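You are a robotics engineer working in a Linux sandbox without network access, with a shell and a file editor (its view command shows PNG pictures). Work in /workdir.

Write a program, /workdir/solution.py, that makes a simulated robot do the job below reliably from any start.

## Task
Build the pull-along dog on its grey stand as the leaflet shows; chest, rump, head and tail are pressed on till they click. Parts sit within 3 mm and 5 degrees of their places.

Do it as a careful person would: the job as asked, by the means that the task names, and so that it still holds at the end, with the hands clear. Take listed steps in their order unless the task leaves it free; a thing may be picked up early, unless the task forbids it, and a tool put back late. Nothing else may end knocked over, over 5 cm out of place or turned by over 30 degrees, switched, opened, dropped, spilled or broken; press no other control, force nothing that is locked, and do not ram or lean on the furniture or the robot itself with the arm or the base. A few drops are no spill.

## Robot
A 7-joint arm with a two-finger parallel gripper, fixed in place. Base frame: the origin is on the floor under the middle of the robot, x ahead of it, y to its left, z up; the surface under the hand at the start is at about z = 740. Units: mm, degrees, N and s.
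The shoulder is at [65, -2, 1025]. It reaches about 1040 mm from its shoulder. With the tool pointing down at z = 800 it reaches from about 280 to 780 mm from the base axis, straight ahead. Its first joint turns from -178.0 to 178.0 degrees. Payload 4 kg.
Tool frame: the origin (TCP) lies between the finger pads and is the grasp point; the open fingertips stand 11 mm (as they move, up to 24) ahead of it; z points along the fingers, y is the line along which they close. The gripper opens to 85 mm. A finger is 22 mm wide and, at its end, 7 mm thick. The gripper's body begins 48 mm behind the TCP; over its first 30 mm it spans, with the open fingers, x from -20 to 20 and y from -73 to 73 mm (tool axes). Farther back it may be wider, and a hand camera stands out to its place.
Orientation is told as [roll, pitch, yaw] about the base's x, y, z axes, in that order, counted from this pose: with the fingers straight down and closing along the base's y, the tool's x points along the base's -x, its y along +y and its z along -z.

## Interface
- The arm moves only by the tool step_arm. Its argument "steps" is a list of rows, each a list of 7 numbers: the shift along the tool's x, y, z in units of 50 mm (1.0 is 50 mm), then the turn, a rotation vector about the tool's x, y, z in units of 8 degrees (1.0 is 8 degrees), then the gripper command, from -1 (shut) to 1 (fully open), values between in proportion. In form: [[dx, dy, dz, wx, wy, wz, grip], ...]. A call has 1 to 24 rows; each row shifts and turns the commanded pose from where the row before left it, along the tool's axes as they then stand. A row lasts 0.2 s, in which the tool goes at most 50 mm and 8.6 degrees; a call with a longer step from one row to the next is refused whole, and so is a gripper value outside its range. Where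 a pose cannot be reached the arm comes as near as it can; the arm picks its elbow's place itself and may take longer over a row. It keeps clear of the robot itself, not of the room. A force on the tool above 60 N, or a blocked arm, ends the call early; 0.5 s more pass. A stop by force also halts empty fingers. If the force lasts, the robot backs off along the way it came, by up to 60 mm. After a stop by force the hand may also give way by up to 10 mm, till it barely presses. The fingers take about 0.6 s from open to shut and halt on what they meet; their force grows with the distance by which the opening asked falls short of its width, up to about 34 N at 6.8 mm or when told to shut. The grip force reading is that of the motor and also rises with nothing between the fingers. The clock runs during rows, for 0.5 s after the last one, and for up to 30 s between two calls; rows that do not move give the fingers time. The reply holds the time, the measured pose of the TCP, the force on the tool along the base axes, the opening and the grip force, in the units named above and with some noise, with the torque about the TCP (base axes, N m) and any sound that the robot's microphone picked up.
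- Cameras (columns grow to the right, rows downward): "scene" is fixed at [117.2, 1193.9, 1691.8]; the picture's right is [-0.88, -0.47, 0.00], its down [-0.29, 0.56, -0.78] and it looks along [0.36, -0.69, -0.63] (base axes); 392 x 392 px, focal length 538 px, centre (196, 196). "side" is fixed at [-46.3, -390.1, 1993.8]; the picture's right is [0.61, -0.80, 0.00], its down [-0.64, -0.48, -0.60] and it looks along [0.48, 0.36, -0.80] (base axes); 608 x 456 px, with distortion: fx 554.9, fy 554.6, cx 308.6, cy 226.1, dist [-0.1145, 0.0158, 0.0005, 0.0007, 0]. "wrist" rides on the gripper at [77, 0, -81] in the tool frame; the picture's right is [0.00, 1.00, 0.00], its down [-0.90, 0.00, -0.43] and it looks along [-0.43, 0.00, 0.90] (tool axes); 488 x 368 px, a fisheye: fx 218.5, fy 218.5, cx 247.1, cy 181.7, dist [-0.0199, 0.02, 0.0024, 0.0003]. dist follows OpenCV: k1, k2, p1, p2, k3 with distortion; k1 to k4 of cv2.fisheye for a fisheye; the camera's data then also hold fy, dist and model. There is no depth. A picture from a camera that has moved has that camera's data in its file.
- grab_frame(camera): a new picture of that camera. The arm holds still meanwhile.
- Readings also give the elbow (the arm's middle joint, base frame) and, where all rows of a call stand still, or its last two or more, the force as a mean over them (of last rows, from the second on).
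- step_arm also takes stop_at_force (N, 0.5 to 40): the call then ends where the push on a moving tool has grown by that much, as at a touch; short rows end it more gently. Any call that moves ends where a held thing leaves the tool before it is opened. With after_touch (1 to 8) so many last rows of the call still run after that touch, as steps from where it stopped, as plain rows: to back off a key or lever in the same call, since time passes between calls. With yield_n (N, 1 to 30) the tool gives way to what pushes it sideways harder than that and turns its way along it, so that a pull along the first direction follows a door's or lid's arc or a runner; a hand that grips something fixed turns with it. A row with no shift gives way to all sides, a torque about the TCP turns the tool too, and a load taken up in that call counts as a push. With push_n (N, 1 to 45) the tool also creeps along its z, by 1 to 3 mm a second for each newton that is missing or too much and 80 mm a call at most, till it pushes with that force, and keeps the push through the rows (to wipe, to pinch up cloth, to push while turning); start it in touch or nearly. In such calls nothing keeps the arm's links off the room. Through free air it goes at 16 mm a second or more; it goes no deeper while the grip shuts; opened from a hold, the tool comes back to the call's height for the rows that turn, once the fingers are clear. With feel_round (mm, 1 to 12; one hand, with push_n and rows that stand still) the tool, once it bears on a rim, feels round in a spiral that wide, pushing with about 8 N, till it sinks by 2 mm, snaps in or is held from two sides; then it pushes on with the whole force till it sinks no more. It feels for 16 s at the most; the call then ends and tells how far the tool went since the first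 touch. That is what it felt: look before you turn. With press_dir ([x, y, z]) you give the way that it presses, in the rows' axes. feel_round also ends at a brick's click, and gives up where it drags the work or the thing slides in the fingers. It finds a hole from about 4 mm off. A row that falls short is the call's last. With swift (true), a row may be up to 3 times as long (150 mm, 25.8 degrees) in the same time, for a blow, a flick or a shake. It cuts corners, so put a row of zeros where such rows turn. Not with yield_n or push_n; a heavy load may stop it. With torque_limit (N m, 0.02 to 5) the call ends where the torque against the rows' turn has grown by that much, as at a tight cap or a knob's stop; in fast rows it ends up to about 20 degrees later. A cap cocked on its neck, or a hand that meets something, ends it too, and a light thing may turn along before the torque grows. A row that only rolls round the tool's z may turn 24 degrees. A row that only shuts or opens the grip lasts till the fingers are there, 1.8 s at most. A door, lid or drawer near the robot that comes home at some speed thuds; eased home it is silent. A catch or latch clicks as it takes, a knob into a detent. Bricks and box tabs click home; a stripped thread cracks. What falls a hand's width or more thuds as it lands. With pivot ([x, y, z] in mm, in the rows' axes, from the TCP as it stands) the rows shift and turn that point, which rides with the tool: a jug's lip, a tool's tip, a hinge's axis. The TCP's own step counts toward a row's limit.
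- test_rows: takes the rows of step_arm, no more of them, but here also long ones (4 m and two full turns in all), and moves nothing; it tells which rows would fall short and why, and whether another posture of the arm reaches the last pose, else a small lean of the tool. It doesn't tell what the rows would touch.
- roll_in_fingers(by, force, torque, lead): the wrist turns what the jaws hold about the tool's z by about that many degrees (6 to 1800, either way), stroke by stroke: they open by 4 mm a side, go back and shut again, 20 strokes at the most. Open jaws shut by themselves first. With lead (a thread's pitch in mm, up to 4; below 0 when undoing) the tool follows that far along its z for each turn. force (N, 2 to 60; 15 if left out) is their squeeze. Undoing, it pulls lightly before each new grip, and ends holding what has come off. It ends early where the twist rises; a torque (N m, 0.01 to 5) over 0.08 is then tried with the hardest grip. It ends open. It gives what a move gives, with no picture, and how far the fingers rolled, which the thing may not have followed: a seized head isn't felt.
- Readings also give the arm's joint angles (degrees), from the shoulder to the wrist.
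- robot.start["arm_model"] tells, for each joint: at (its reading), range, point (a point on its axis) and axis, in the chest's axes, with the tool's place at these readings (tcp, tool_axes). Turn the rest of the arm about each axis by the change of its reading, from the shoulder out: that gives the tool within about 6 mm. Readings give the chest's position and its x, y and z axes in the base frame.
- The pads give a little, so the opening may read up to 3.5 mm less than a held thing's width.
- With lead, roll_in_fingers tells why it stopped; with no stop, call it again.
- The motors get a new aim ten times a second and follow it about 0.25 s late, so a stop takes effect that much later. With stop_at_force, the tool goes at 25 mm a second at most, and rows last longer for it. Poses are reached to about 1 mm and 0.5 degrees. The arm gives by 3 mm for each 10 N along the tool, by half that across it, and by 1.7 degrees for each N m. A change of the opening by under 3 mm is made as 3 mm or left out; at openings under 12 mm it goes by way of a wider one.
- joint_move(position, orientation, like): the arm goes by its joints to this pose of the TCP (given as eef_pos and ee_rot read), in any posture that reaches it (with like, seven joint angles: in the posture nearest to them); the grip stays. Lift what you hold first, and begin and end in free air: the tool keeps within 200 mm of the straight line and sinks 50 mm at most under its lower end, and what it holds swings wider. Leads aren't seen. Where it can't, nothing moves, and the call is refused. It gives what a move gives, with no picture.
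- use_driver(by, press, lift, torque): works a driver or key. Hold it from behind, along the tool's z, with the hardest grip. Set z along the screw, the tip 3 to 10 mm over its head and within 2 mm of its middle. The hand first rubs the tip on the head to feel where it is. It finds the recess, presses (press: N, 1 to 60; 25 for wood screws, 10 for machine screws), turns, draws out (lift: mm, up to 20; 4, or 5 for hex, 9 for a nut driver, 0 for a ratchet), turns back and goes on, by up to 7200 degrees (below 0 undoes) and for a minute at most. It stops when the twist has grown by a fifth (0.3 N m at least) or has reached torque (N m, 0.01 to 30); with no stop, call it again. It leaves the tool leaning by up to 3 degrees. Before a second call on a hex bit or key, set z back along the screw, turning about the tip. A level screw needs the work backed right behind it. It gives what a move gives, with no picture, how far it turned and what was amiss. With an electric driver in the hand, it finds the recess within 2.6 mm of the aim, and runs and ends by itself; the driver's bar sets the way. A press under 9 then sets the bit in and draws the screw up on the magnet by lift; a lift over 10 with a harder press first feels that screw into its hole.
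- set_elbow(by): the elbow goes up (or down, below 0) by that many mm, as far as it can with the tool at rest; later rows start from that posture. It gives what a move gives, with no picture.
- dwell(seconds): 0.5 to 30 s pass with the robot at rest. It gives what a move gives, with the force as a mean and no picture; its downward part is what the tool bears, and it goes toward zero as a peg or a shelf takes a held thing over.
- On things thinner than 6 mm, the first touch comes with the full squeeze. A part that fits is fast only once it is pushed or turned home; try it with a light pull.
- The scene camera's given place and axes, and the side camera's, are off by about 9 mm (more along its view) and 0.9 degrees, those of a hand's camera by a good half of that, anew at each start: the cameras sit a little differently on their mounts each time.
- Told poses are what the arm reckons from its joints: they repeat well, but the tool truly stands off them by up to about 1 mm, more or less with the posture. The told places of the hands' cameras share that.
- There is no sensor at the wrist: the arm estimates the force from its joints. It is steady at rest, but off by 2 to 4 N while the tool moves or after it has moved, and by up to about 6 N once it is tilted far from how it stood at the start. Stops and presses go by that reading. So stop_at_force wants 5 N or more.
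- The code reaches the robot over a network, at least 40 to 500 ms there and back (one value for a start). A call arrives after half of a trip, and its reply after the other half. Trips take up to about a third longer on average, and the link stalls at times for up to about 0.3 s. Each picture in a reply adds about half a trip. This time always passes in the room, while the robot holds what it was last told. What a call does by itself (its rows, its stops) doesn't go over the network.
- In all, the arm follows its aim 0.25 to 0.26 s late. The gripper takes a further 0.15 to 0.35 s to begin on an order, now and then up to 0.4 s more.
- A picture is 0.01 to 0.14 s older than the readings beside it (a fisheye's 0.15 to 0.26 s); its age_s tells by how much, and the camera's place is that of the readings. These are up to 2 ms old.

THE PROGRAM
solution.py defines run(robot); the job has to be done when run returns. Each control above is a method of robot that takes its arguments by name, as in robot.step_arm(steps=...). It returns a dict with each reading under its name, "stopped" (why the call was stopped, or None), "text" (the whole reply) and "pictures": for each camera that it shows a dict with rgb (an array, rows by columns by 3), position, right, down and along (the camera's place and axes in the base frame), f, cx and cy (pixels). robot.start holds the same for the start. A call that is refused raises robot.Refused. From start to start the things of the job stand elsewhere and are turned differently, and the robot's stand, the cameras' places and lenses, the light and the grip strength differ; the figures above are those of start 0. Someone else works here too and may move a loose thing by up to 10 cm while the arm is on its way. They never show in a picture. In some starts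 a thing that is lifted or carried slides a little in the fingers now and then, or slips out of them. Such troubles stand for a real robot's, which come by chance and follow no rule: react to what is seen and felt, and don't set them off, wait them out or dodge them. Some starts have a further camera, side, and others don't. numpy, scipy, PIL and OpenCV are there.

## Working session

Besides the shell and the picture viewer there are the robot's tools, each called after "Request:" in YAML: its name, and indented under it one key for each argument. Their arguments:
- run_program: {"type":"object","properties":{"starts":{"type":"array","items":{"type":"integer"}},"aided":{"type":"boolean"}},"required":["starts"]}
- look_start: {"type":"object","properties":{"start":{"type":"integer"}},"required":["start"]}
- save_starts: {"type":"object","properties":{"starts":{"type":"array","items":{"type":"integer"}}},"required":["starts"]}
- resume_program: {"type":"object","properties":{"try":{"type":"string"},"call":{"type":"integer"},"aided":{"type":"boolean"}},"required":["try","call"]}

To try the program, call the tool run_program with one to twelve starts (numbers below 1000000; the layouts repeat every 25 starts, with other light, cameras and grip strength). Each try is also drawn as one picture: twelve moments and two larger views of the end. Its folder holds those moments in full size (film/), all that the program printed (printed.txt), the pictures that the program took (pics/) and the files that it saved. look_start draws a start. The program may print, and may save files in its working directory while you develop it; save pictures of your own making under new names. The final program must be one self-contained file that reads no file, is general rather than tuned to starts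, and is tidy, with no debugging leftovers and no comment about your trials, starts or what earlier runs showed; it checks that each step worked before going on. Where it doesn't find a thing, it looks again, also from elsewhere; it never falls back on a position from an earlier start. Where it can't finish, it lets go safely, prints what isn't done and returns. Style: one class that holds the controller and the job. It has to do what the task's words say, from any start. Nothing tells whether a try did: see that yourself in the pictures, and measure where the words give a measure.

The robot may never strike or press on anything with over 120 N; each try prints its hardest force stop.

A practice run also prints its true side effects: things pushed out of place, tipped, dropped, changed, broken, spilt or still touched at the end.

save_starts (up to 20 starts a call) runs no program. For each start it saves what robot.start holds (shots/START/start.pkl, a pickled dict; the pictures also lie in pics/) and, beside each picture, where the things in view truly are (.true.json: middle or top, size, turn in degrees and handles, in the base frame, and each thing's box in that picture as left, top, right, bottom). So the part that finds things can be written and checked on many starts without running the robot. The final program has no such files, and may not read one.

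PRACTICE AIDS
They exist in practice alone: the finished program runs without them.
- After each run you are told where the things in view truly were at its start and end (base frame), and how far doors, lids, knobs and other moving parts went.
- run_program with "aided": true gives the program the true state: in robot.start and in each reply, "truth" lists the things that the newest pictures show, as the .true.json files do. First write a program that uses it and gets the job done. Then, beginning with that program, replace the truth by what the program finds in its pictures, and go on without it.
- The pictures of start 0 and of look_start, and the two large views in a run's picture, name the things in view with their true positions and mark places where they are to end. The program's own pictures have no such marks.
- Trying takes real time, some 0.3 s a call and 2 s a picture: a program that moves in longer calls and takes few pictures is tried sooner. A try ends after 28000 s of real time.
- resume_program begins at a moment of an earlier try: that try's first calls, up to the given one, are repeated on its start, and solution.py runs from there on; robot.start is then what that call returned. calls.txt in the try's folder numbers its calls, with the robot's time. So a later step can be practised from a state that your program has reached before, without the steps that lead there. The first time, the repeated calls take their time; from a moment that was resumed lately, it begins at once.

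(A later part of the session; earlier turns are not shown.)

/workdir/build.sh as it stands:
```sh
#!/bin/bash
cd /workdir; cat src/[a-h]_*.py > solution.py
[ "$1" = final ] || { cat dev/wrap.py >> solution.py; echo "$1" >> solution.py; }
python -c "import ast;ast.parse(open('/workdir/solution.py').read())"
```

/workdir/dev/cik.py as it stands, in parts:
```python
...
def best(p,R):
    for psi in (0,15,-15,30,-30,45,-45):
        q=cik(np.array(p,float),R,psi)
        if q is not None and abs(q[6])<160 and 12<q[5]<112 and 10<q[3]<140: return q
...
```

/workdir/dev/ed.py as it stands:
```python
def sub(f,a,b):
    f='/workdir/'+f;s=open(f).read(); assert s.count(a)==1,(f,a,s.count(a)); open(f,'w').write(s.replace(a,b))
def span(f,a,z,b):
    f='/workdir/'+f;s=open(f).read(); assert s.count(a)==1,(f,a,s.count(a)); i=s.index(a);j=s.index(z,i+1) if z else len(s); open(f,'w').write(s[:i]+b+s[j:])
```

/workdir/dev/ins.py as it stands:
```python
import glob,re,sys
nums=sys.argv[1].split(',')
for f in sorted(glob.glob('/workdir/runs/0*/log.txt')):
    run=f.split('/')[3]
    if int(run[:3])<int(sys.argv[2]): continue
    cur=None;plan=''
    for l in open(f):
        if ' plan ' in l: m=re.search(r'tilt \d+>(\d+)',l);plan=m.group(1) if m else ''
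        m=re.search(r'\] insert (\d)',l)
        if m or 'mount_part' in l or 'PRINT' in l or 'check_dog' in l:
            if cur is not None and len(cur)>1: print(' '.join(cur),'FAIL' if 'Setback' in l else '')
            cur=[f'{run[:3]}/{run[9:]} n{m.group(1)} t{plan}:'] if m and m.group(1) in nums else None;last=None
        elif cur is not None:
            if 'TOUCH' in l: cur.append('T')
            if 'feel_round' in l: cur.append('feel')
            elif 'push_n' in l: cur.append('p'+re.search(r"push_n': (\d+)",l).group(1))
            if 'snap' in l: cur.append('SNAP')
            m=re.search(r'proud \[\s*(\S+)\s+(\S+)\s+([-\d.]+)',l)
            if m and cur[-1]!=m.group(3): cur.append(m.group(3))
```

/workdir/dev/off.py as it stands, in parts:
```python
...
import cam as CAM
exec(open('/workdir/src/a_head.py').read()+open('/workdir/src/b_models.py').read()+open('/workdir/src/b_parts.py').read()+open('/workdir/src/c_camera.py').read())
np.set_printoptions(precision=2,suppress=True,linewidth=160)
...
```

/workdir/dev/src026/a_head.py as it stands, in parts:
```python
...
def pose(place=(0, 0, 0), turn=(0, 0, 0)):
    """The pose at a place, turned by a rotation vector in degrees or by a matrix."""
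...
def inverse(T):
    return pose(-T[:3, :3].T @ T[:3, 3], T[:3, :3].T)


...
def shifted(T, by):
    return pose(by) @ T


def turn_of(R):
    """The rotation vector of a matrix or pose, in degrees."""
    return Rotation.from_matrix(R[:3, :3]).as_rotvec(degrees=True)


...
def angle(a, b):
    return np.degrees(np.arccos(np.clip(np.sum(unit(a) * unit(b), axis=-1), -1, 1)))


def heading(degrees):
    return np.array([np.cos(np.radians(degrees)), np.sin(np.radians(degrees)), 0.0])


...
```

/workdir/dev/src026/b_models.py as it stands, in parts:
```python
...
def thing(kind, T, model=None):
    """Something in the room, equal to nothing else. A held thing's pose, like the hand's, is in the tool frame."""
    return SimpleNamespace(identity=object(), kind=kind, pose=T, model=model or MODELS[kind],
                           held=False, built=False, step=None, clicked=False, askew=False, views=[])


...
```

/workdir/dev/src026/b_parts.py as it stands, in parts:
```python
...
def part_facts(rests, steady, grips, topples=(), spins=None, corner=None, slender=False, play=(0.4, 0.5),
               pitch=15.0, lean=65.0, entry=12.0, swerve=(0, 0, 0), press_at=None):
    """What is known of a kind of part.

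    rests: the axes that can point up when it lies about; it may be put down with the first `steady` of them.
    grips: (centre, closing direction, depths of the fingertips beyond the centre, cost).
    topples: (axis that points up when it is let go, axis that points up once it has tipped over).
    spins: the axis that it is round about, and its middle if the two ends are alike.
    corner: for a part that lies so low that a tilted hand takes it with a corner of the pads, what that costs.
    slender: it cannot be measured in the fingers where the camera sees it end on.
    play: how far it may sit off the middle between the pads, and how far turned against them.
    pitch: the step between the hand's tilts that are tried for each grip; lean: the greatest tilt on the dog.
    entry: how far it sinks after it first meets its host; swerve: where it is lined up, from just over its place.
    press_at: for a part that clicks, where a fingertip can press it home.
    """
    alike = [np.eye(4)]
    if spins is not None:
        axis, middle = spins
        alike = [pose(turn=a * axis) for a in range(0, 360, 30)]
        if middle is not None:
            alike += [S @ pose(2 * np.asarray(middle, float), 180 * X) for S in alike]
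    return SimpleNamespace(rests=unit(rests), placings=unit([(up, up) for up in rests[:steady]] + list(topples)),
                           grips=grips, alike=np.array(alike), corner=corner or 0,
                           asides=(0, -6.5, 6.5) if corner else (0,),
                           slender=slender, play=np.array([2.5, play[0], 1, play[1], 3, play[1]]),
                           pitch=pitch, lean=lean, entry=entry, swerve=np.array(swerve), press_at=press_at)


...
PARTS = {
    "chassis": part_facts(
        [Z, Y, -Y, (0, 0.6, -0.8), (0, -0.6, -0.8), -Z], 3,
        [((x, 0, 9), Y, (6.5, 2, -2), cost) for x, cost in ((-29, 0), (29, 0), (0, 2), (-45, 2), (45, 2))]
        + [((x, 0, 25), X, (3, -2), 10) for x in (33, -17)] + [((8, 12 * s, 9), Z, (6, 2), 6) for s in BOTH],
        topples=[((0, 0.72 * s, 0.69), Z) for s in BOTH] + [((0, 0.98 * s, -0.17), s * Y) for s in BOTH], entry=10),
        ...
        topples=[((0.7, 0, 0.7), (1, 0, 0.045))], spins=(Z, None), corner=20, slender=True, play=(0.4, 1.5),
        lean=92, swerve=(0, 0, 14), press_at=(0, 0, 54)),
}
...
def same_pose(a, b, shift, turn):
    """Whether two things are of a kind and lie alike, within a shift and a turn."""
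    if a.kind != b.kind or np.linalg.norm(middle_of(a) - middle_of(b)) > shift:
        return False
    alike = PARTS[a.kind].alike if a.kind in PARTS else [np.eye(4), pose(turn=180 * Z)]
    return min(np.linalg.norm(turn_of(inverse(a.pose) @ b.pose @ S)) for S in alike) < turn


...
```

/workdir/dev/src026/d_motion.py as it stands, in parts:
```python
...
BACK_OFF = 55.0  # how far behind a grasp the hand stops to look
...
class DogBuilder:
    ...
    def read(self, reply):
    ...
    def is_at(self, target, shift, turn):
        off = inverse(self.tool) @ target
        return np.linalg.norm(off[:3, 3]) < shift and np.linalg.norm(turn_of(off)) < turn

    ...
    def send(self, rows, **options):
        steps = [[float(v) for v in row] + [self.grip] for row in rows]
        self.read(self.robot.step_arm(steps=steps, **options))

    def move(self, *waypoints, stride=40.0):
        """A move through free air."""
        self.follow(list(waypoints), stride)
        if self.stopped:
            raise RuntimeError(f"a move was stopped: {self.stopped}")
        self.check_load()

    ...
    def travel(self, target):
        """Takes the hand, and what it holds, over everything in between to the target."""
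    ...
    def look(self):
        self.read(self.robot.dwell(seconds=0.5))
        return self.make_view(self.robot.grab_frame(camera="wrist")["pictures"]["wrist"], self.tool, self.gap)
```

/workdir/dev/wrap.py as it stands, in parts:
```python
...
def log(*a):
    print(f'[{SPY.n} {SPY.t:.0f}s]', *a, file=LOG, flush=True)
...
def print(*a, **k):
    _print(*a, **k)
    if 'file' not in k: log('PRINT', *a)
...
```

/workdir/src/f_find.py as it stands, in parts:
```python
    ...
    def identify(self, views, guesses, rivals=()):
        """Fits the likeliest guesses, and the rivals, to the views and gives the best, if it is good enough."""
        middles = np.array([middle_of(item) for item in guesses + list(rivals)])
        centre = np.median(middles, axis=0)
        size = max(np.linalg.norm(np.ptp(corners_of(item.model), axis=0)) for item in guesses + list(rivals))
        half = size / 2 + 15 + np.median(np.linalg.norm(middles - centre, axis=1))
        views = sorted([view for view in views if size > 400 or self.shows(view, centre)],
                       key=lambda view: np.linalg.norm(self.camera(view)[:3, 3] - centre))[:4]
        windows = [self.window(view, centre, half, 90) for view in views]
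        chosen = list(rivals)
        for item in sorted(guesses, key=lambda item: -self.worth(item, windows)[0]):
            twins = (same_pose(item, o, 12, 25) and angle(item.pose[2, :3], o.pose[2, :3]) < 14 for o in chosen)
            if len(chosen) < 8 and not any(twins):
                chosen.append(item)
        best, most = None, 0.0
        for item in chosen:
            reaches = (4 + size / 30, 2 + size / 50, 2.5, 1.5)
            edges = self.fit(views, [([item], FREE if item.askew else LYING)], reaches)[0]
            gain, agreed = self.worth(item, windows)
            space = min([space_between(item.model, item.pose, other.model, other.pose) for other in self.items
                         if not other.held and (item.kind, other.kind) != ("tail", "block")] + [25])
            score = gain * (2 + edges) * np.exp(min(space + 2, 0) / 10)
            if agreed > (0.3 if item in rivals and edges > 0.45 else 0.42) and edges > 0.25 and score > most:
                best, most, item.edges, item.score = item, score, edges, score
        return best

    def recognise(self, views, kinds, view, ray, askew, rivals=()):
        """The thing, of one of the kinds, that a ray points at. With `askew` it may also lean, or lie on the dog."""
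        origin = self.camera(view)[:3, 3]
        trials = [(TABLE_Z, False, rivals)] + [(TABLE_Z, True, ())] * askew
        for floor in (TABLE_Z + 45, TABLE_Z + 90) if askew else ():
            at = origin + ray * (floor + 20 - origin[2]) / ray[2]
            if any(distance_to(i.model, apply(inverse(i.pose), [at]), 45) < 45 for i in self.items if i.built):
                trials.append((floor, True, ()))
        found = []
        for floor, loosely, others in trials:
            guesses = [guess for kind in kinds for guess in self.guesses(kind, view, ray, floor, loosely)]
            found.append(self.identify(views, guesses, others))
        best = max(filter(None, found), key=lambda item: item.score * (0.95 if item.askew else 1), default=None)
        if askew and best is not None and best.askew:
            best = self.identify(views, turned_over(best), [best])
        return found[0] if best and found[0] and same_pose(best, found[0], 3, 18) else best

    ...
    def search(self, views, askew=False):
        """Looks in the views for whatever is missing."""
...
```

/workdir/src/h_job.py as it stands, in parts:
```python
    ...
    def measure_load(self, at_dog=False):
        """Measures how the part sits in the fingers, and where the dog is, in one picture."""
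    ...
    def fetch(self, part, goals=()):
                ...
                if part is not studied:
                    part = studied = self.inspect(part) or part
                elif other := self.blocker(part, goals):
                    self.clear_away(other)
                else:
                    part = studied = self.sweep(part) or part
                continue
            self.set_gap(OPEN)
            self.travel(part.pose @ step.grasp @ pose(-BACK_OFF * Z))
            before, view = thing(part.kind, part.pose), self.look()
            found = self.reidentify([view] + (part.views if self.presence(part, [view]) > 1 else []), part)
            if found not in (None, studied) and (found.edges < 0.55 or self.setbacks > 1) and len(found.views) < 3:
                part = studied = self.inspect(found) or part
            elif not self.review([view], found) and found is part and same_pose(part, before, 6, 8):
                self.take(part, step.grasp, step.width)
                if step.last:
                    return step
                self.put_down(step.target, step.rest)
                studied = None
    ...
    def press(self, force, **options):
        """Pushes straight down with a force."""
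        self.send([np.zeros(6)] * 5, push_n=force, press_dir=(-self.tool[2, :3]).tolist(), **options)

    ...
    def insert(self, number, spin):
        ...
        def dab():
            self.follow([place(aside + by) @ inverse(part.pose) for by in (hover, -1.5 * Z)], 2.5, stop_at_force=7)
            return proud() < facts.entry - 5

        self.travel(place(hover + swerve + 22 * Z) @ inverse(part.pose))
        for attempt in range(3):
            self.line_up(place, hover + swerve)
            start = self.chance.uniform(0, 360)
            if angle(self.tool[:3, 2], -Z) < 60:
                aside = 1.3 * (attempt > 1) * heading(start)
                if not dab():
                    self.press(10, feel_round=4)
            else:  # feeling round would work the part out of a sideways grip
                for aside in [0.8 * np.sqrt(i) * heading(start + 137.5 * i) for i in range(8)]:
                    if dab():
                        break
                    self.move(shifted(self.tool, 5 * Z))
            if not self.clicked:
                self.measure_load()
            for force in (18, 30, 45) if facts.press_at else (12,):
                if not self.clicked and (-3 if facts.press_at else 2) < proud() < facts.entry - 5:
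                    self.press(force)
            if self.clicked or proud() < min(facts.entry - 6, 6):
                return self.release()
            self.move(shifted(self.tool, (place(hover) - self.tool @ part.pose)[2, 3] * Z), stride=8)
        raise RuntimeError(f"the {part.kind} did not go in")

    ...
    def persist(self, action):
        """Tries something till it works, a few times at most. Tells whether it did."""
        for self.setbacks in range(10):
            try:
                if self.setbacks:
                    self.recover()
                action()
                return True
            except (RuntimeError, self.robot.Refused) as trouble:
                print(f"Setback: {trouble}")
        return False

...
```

```bash
cd /workdir; n=$(grep -n "PRINT" runs/030_start193/log.txt | head -1 | cut -d: -f1); sed -n "$((n-12)),\$p" runs/030_start193/log.txt | grep -E "plan|PRINT|put_down|left the|reidentify \[v v v\]" | sed -e 's/step_arm//' -e 's/gf=[0-9.]*//' -e 's/reidentify.*->/reid/' | cut -c1-130 | awk 'NR<=44 || /PRINT/'
```

```text
[325 674s]   plan ear@[667.   25.5 746.1] e=0.77 w20 tip[0 1 4] tilt 21>21 final=False 
[340 708s] put_down T[439 281 748] T[439 281 748]
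[342 717s] PRINT Setback: the ear slipped out of the fingers
[343 718s]     3 {} p=[446.3, 285.6, 827.7] F=[-0.3, -0.1, 1.1] gap=0.0  stopped in row 1: the held thing left the tool; the comma
[343 718s] PRINT Setback: the ear slipped out of the fingers
[385 791s]   plan ear@[432.8 319.8 750.8] e=0.92 w18 tip[0 4 2] tilt 53>53 final=False 
[408 845s]   reid ear@[432.8 320.2 751. ] e=0.89 2.8s
[408 845s]   plan ear@[432.8 320.2 751. ] e=0.89 w18 tip[0 3 3] tilt 60>45 final=False 
[417 876s]   plan ear@[432.7 320.2 750.9] e=0.90 w17 tip[0 3 3] tilt 53>53 final=False 
[422 885s]   plan ear@[432.8 320.1 751. ] e=0.89 w18 tip[0 3 1] tilt 60>45 final=False 
[434 906s] put_down T[469 326 772] T[465 331 748]
[436 917s]     22 {} p=[438.5, 333.3, 843.6] F=[-0.8, -4.0, -2.0] gap=0.0  stopped in row 19: the held thing left the tool; the co
[436 917s] PRINT Setback: the ear slipped out of the fingers
[478 999s]   plan ear@[443.8 316.6 750.9] e=0.87 w17 tip[0 5 4] tilt 7>8 final=False 
[500 1052s]   reid ear@[444.  316.7 750.7] e=0.89 2.5s
[500 1052s]   plan ear@[444.  316.7 750.7] e=0.89 w17 tip[0 5 4] tilt 0>0 final=False 
[516 1093s] put_down T[422 457 756] T[422 457 756]
[524 1109s]   plan ear@[434.2 449.6 750.7] e=0.84 w18 tip[0 4 2] tilt 52>53 final=False 
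[549 1168s]   reid ear@[434.1 450.  751. ] e=0.90 2.4s
[549 1168s]   plan ear@[434.1 450.  751. ] e=0.90 w17 tip[0 3 3] tilt 52>53 final=False 
[556 1189s]   plan ear@[434.1 450.1 751. ] e=0.91 w18 tip[0 4 2] tilt 52>53 final=False 
[561 1199s]   plan ear@[434.1 450.  751. ] e=0.90 w18 tip[0 4 2] tilt 52>53 final=False 
[566 1209s]   plan ear@[434.1 450.  751. ] e=0.90 w18 tip[0 3 1] tilt 60>45 final=False 
[571 1220s]   plan ear@[434.1 450.  751. ] e=0.90 w18 tip[0 4 2] tilt 52>53 final=False 
[578 1237s]   plan ear@[434.1 450.  751. ] e=0.90 w18 tip[0 4 2] tilt 52>53 final=False 
[583 1246s]   plan ear@[434.1 450.  751. ] e=0.90 w18 tip[0 3 3] tilt 60>45 final=False 
[588 1256s]   plan ear@[434.1 450.  751. ] e=0.90 w18 tip[0 4 2] tilt 52>53 final=False 
[593 1265s]   plan ear@[434.1 450.  751. ] e=0.90 w18 tip[0 3 1] tilt 60>45 final=False 
[598 1275s]   plan ear@[434.1 450.  751. ] e=0.90 w18 tip[0 4 2] tilt 52>53 final=False 
[603 1284s]   plan ear@[434.1 450.  751. ] e=0.90 w17 tip[0 3 3] tilt 52>53 final=False 
[608 1294s] PRINT Setback: the ear could not be brought into a fitting grasp
[625 1328s]   plan ear@[434.1 450.  751. ] e=0.90 w18 tip[0 3 3] tilt 60>45 final=False 
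[632 1349s]   plan ear@[434.1 450.  751. ] e=0.90 w18 tip[0 3 1] tilt 60>45 final=False 
[637 1359s]   plan ear@[434.1 450.  751. ] e=0.90 w18 tip[0 3 1] tilt 60>45 final=False 
[642 1369s]   plan ear@[434.1 450.  751. ] e=0.90 w18 tip[0 3 3] tilt 60>45 final=False 
[647 1378s]   plan ear@[434.1 450.  751. ] e=0.90 w17 tip[ 0 -1 -2] tilt 52>53 final=False 
[652 1388s]   plan ear@[434.1 450.  751. ] e=0.90 w18 tip[0 3 3] tilt 60>45 final=False 
[657 1398s]   plan ear@[434.1 450.  751. ] e=0.90 w18 tip[0 3 3] tilt 60>45 final=False 
[662 1408s]   plan ear@[434.1 450.  751. ] e=0.90 w17 tip[ 0 -1 -2] tilt 52>53 final=False 
[667 1418s]   plan ear@[434.1 450.  751. ] e=0.90 w17 tip[0 3 3] tilt 52>53 final=False 
[672 1428s]   plan ear@[434.1 450.  751. ] e=0.90 w18 tip[0 3 1] tilt 60>45 final=False 
[677 1438s]   plan ear@[434.1 450.  751. ] e=0.90 w18 tip[0 4 2] tilt 52>53 final=False 
[682 1448s]   plan ear@[434.1 450.  751. ] e=0.90 w18 tip[0 3 1] tilt 60>45 final=False 
[687 1456s]   plan ear@[434.1 450.  751. ] e=0.90 w17 tip[0 3 3] tilt 52>53 final=False 
[697 1475s] PRINT Setback: the ear could not be brought into a fitting grasp
[786 1648s] PRINT Setback: the ear could not be brought into a fitting grasp
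[875 1825s] PRINT Setback: the ear could not be brought into a fitting grasp
[964 2013s] PRINT Setback: the ear could not be brought into a fitting grasp
[1053 2200s] PRINT Setback: the ear could not be brought into a fitting grasp
[1133 2371s] PRINT Setback: the ear slipped out of the fingers
[1138 2384s] PRINT Not done: ear, ear, tail.
```

```bash
cd /workdir && awk '/insert 9/{p=1} /mount_part|recover|check_dog/{p=0} p' runs/030_start194/log.txt | grep -v shot | sed -e 's/step_arm//' -e 's/gf=[0-9.]*//' | cut -c1-200 | head -40; python dev/ins.py 29 30 | tail -14 | cut -c1-200
```

```text
[458 765s] insert 9 T[0 0 0]
[462 772s]    held [-0.9 -0.1  0.5] [ 0.1 -1.  -0.1] 0.74
[465 776s]    held [ 1.1 -0.1 -0.3] [-0.1  0.7  0. ] 0.77
[466 779s]     14 {'stop_at_force': 7} p=[592.6, -260.2, 900.5] F=[1.8, -0.9, 1.5] gap=17.6  stopped in row 13: TOUCH
[466 779s]    proud [ 0.6 -1.  10.1]
[467 797s]     5 {'push_n': 10, 'press_dir': [0.69, 0.01, 0.72], 'feel_round': 4} p=[592.2, -256.0, 895.8] F=[-1.5, -0.3, 8.2] gap=17.6  the tool went since the first touch: [-0.2, 4.8, -4.8]
[469 798s]    held [-5.  -2.2 -1.4] [ 2.2  2.2 -0.9] 0.75 SLIDE
[472 800s]    held [-0.1  0.   0.3] [-0.1 -0.2  0.1] 0.68
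[475 803s]    held [-0.3  0.2  0.2] [-0.1 -0.5 -0.1] 0.78
[476 807s]     14 {'stop_at_force': 7} p=[589.7, -256.0, 895.7] F=[-0.2, 0.3, 2.0] gap=17.6  stopped in row 13: TOUCH
[476 807s]    proud [ 0.5 -0.8 10. ]
[477 824s]     5 {'push_n': 10, 'press_dir': [0.71, -0.02, 0.7], 'feel_round': 4} p=[585.4, -257.6, 891.6] F=[-0.6, -1.9, 10.6] gap=17.6  the tool went since the first touch: [-4.7, -1.6, -3.8]
[479 825s]    held [-3.8  2.8 -0.2] [-2.7 -0.4  1.9] 0.72
[482 828s]    held [-0.4  0.4  0.3] [-0.5 -1.   0.1] 0.75
[485 831s]    held [-0.2 -0.   0.3] [ 0.  -0.4 -0.1] 0.78
[486 834s]     14 {'stop_at_force': 7} p=[590.2, -254.6, 891.9] F=[0.7, -0.2, 2.8] gap=17.6  stopped in row 13: TOUCH
[486 834s]    proud [ 1.6 -0.9  8.5]
[487 851s]     5 {'push_n': 10, 'press_dir': [0.69, 0.04, 0.72], 'feel_round': 4} p=[586.8, -256.0, 887.2] F=[1.3, -1.3, 8.6] gap=17.2  the tool went since the first touch: [-3.8, -0.9, -4.4]
[489 852s]    held [ 4.1 -3.4 -1. ] [ 3.5  2.4 -2. ] 0.04
[490 854s] PRINT Setback: the tail did not go in
[547 959s] insert 9 T[0 0 0]
[552 967s]    held [0.4 0.3 0.4] [-0.1  0.4 -0.4] 0.78
[555 970s]    held [-0.1 -0.2 -0.2] [ 0.  -0.3  0.2] 0.7
[557 975s]     dwell0 {} p=[588.9, -285.4, 882.9] F=[-1.7, -1.8, 4.6] gap=17.6  heard: snap
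[558 975s]    held [-0.3  0.  -1.2] [ 0.1 -1.1  0.2] 0.58
[558 975s]    proud [-0.2 -0.6  0.4]
```

```bash
cd /workdir && awk -F'[][ ]' '$2>=556 && $2<=572' runs/030_start193/log.txt | sed -e 's/ q \[.*//' | cut -c1-220; cat > dev/tstat.py <<'E'
import glob,re,sys
num=sys.argv[1]
for f in sorted(glob.glob('/workdir/runs/0[2-9]*/log.txt')):
    r=int(f.split('/')[3][:3])
    if r<int(sys.argv[2]): continue
    L=open(f).read().split('\n'); out=[]; on=False; tilt='?'
    for l in L:
        m=re.search(r'tilt \d+>(\d+) final=True',l)
        if m: tilt=m[1]
        if f'] insert {num}' in l: on=True; out.append(f'| t{tilt}:')
        elif re.search(r'\] (mount_part|recover|check_dog)',l): on=False
        elif on:
            if 'TOUCH' in l: out.append('T')
            if 'feel_round' in l:
                m=re.search(r'touch: \[([^]]*)\]',l); out.append('F('+(m[1].replace(' ','') if m else '')+')')
            if 'snap' in l: out.append('SNAP')
            if 'PRINT' in l: out.append('X:'+l.split('Setback:')[-1][5:22])
    print(f.split('/')[3],' '.join(out))
E
python dev/tstat.py 9 29 | cut -c1-200
```

```text
[556 1189s]    shot 96
[556 1189s]   reidentify [v v v v] ear@[434.1 450.1 751. ] e=0.91 -> ear@[434.1 450.1 751. ] e=0.91 0.5s
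[556 1189s]   plan ear@[434.1 450.1 751. ] e=0.91 w18 tip[0 4 2] tilt 52>53 final=False 
[561 1199s]    shot 97
[561 1199s]   reidentify [5] ear@[434.1 450.  751. ] e=0.90 -> ear@[434.1 450.  751. ] e=0.90 0.7s
[561 1199s]   plan ear@[434.1 450.  751. ] e=0.90 w18 tip[0 4 2] tilt 52>53 final=False 
[566 1209s]    shot 98
[566 1209s]   reidentify [6] ear@[434.1 450.  751. ] e=0.90 -> ear@[434.1 450.  751. ] e=0.90 0.8s
[566 1209s]   plan ear@[434.1 450.  751. ] e=0.90 w18 tip[0 3 1] tilt 60>45 final=False 
[571 1220s]    shot 99
[571 1220s]   reidentify [7] ear@[434.1 450.  751. ] e=0.90 -> ear@[434.1 450.  751. ] e=0.90 0.7s
[571 1220s]   plan ear@[434.1 450.  751. ] e=0.90 w18 tip[0 4 2] tilt 52>53 final=False 
029_start175 | t0: T F(0.6,0.6,-11.0) SNAP
029_start176 | t0: SNAP
029_start177 | t0: T F(-1.4,-0.1,-11.8) SNAP
029_start178 | t0: SNAP
029_start179 | t0: SNAP
029_start180 | t0: SNAP
029_start181 | t0: SNAP
029_start182 | t15: T F(-0.1,-0.8,-10.9) SNAP
029_start183 | t0: T F(-2.3,-3.8,-5.3) T F(-1.2,-5.4,-6.1) X:tail did not end  | t75: SNAP
029_start184 | t0: SNAP
029_start185 | t30: SNAP
029_start186 | t30: SNAP
030_start187 | t0: SNAP
030_start188 | t15: T F(-0.4,0.2,-0.8) SNAP
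030_start189 | t0: T F(0.4,-1.1,-10.9) SNAP
030_start190 | t30: SNAP
030_start191 | t15: SNAP
030_start192 | t15: SNAP
030_start193 
030_start194 | t45: T F(-0.2,4.8,-4.8) T F(-4.7,-1.6,-3.8) T F(-3.8,-0.9,-4.4) X:tail did not go i | t75: SNAP
030_start195 | t0: T F(-1.1,-1.2,-11.2) SNAP
030_start196 | t0: T F(-0.1,-0.3,-10.8) SNAP
030_start197 | t15: T F(-1.1,-0.5,-11.9) SNAP
030_start198 | t15: SNAP
```

```bash
cd /workdir && cat > dev/eslip.py <<'E'
import glob,re,sys,collections
C=collections.defaultdict(lambda:[0,0,0,set()])
for f in sorted(glob.glob('/workdir/runs/0[2-9]*/log.txt')):
    r=int(f.split('/')[3][:3])
    if r<int(sys.argv[1]) or r in (23,24,25): continue
    last=None;cur=None
    for l in open(f):
        m=re.search(r'plan (\w+)@\[.*?([\d.]+) *\] .*w(\d+) tip\[ *(-?\d+) +(-?\d+) +(-?\d+) *\] tilt (\d+)>(\d+) final=(\w+)',l)
        if m: last=m
        if '] take ' in l and last:
            k=last[1]
            cur=(k,) if k!='ear' else (k,f'z{float(last[2]):.0f}'[:3]+('hi' if float(last[2])>748.5 else 'lo'),'w'+str(int(last[3])//5*5),'t'+str(int(last[7])//20*20)); C[cur][0]+=1
        if 'PRINT' in l and cur:
            if 'slipped' in l: C[cur][1]+=1; C[cur][3].add(f.split('/')[3][-3:])
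            elif 'close rightly' in l or 'too far' in l: C[cur][2]+=1
            cur=None
for k in sorted(C): print(*k,C[k][:3],' '.join(sorted(C[k][3])))
E
python dev/eslip.py 22; for n in 7 8; do python dev/tstat.py $n 29 | cut -d'|' -f2- | sed -e 's/F([^)]*,\(-[0-9]*\)\.[0-9])/F\1/g' | tr '\n' ';' | cut -c1-700; echo; done
```

```text
chassis [50, 1, 0] 184
chest [117, 1, 3] 125
collar [57, 5, 1] 134 164 184 188 198
ear z74lo w15 t0 [1, 0, 0] 
ear z74lo w15 t20 [2, 0, 0] 
ear z74lo w15 t40 [47, 2, 0] 155 175
ear z74lo w15 t60 [7, 2, 0] 155 185
ear z74lo w20 t0 [43, 4, 0] 125 139 164 198
ear z74lo w20 t20 [17, 1, 0] 193
ear z74lo w20 t40 [32, 2, 0] 164 194
ear z74lo w45 t0 [2, 0, 1] 
ear z74lo w45 t20 [1, 0, 0] 
ear z75hi w15 t0 [6, 0, 0] 
ear z75hi w15 t20 [3, 1, 0] 164
ear z75hi w15 t40 [9, 0, 0] 
ear z75hi w15 t60 [4, 2, 0] 193
ear z75hi w20 t40 [1, 0, 0] 
ear z75hi w45 t0 [2, 0, 0] 
ear z76hi w20 t0 [1, 0, 0] 
ear z76hi w20 t20 [5, 0, 0] 
ear z88hi w25 t40 [1, 0, 0] 
head [51, 1, 0] 190
rump [51, 4, 0] 133 184 191 195
tail [91, 9, 3] 133 135 164 169
wheels [101, 0, 0] 
 t8: T F-11; t15:; t15:; t15:; t15: T F-10; t8:; t15:; t15:; t23:; t15:; t15:; t15:; t15:; t30: T F-1; t15:; t15:; t23:; t15: T F-0;030_start193 ; t15: X:ear slipped out o | t15: T F-11; t23: T F-9; t23: T F(2.8,2.5,0.5); t23: T; t15: T;

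 t7: X:ear slipped out o | t45: T F-10; t7:; t15:; t7:; t7:; t0:; t7:; t7: T F-12; t7:; t7: T F-11; t0: X:ear slipped out o | t45: T; t7:; t0:; t7:; t7:; t7:; t0:; t7: T F-1;030_start193 ; t7:; t7:; t7:; t7:; t45: T F-11 T F-11;
```

```bash
cd /workdir && rm -rf dev/src030 && cp -r src dev/src030 && python - <<'E'
exec(open('/workdir/dev/ed.py').read())
H,F,G,B='src/h_job.py','src/f_find.py','src/g_plan.py','src/b_parts.py'
sub(B,'''               pitch=15.0, lean=65.0, entry=12.0, swerve=(0, 0, 0), press_at=None):''',
'''               pitch=15.0, lean=65.0, entry=12.0, swerve=(0, 0, 0), creeps=False, press_at=None):''')
sub(B,'''    press_at: for a part that clicks''','''    creeps: it gives in the fingers under a lasting push, so its hole is sought by short dabs.
    press_at: for a part that clicks''')
sub(B,'''    alike = [np.eye(4)]
    if spins is not None:
        axis, middle = spins
''','''    alike, axis = [np.eye(4)], np.zeros(3)
    if spins is not None:
        axis, middle = spins
''')
sub(B,'''                           grips=grips, alike=np.array(alike), corner=corner or 0,
                           asides=(0, -6.5, 6.5) if corner else (0,),
''','''                           grips=grips, alike=np.array(alike), axis=axis, corner=corner or 0,
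                           asides=(0, -6.5, 6.5) if corner else (0,), creeps=creeps,
''')
sub(B,'''lean=92, swerve=(0, 0, 14), press_at''','''lean=92, swerve=(0, 0, 14), creeps=True, press_at''')
sub(B,'''    alike = PARTS[a.kind].alike if a.kind in PARTS else [np.eye(4), pose(turn=180 * Z)]
    return min(np.linalg.norm(turn_of(inverse(a.pose) @ b.pose @ S)) for S in alike) < turn
''','''    facts = PARTS.get(a.kind, SimpleNamespace(alike=[np.eye(4), pose(turn=180 * Z)], axis=0))
    return min(np.linalg.norm(turn_of(inverse(a.pose) @ b.pose @ S) * (1 - facts.axis)) for S in facts.alike) < turn
''')
sub(F,'''            if agreed > (0.3 if item in rivals and edges > 0.45 else 0.42) and edges > 0.25 and score > most:
                best, most, item.edges, item.score = item, score, edges, score
''','''            if agreed > (0.3 if item in rivals and edges > 0.45 else 0.42) and edges > 0.25 and score > most:
                if best in rivals and same_pose(item, best, 1.5, 4):
                    best.pose, item = best.pose if edges < best.edges + 0.05 else item.pose, best
                best, most, item.edges, item.score = item, score, edges, score
''')
# simpler: a guess that has merely settled on a rival does not oust it
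sub(F,'''                if best in rivals and same_pose(item, best, 1.5, 4):
                    best.pose, item = best.pose if edges < best.edges + 0.05 else item.pose, best
                best, most, item.edges, item.score = item, score, edges, score
''','''                best = best if best in rivals and same_pose(item, best, 1.5, 4) else item
                most, best.edges, best.score = score, edges, score
''')
sub(F,'same_pose(best, found[0], 3, 18)','same_pose(best, found[0], 3, 12)')
span(H,'''            if angle(self.tool[:3, 2], -Z) < 60:''','''            if not self.clicked:
                self.measure_load()''','''            if facts.creeps:
                for aside in [(0.8 + attempt / 5) * np.sqrt(i) * heading(start + 137.5 * i) for i in range(9)]:
                    if dab():
                        break
                    self.move(shifted(self.tool, 5 * Z))
            else:
                aside = 1.3 * (attempt > 1) * heading(start)
                if not dab():
                    self.press(10, feel_round=4)
''')
sub(H,'for self.setbacks in range(10):','for self.setbacks in range(14):')
E
awk 'length>120{print FILENAME": "FNR}' src/*.py; ./build.sh; grep -n "same_pose" src/*.py | cut -c1-170
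```

```text
src/b_parts.py:102:def same_pose(a, b, shift, turn):
src/f_find.py:101:            twins = (same_pose(item, o, 12, 25) and angle(item.pose[2, :3], o.pose[2, :3]) < 14 for o in chosen)
src/f_find.py:113:                best = best if best in rivals and same_pose(item, best, 1.5, 4) else item
src/f_find.py:132:        return found[0] if best and found[0] and same_pose(best, found[0], 3, 12) else best
src/f_find.py:203:        return not all(any(same_pose(item, old, 8, 15) for old in before) for item in self.items)
src/h_job.py:135:            elif not self.review([view], found) and found is part and same_pose(part, before, 6, 8):
```

```bash
cd /workdir && python - <<'E'
exec(open('/workdir/dev/ed.py').read())
H='src/h_job.py'
sub(H,'''            self.travel(part.pose @ step.grasp @ pose(-BACK_OFF * Z))
            before, view = thing(part.kind, part.pose), self.look()
''','''            behind = step.grasp @ pose(-BACK_OFF * Z)
            self.travel(part.pose @ behind)
            view = self.look()
''')
sub(H,'found is part and same_pose(part, before, 6, 8):','found is part and self.is_at(part.pose @ behind, 10, 8):')
E
awk 'length>120{print FILENAME": "FNR}' src/*.py; ./build.sh
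```

```text
(no output)
```

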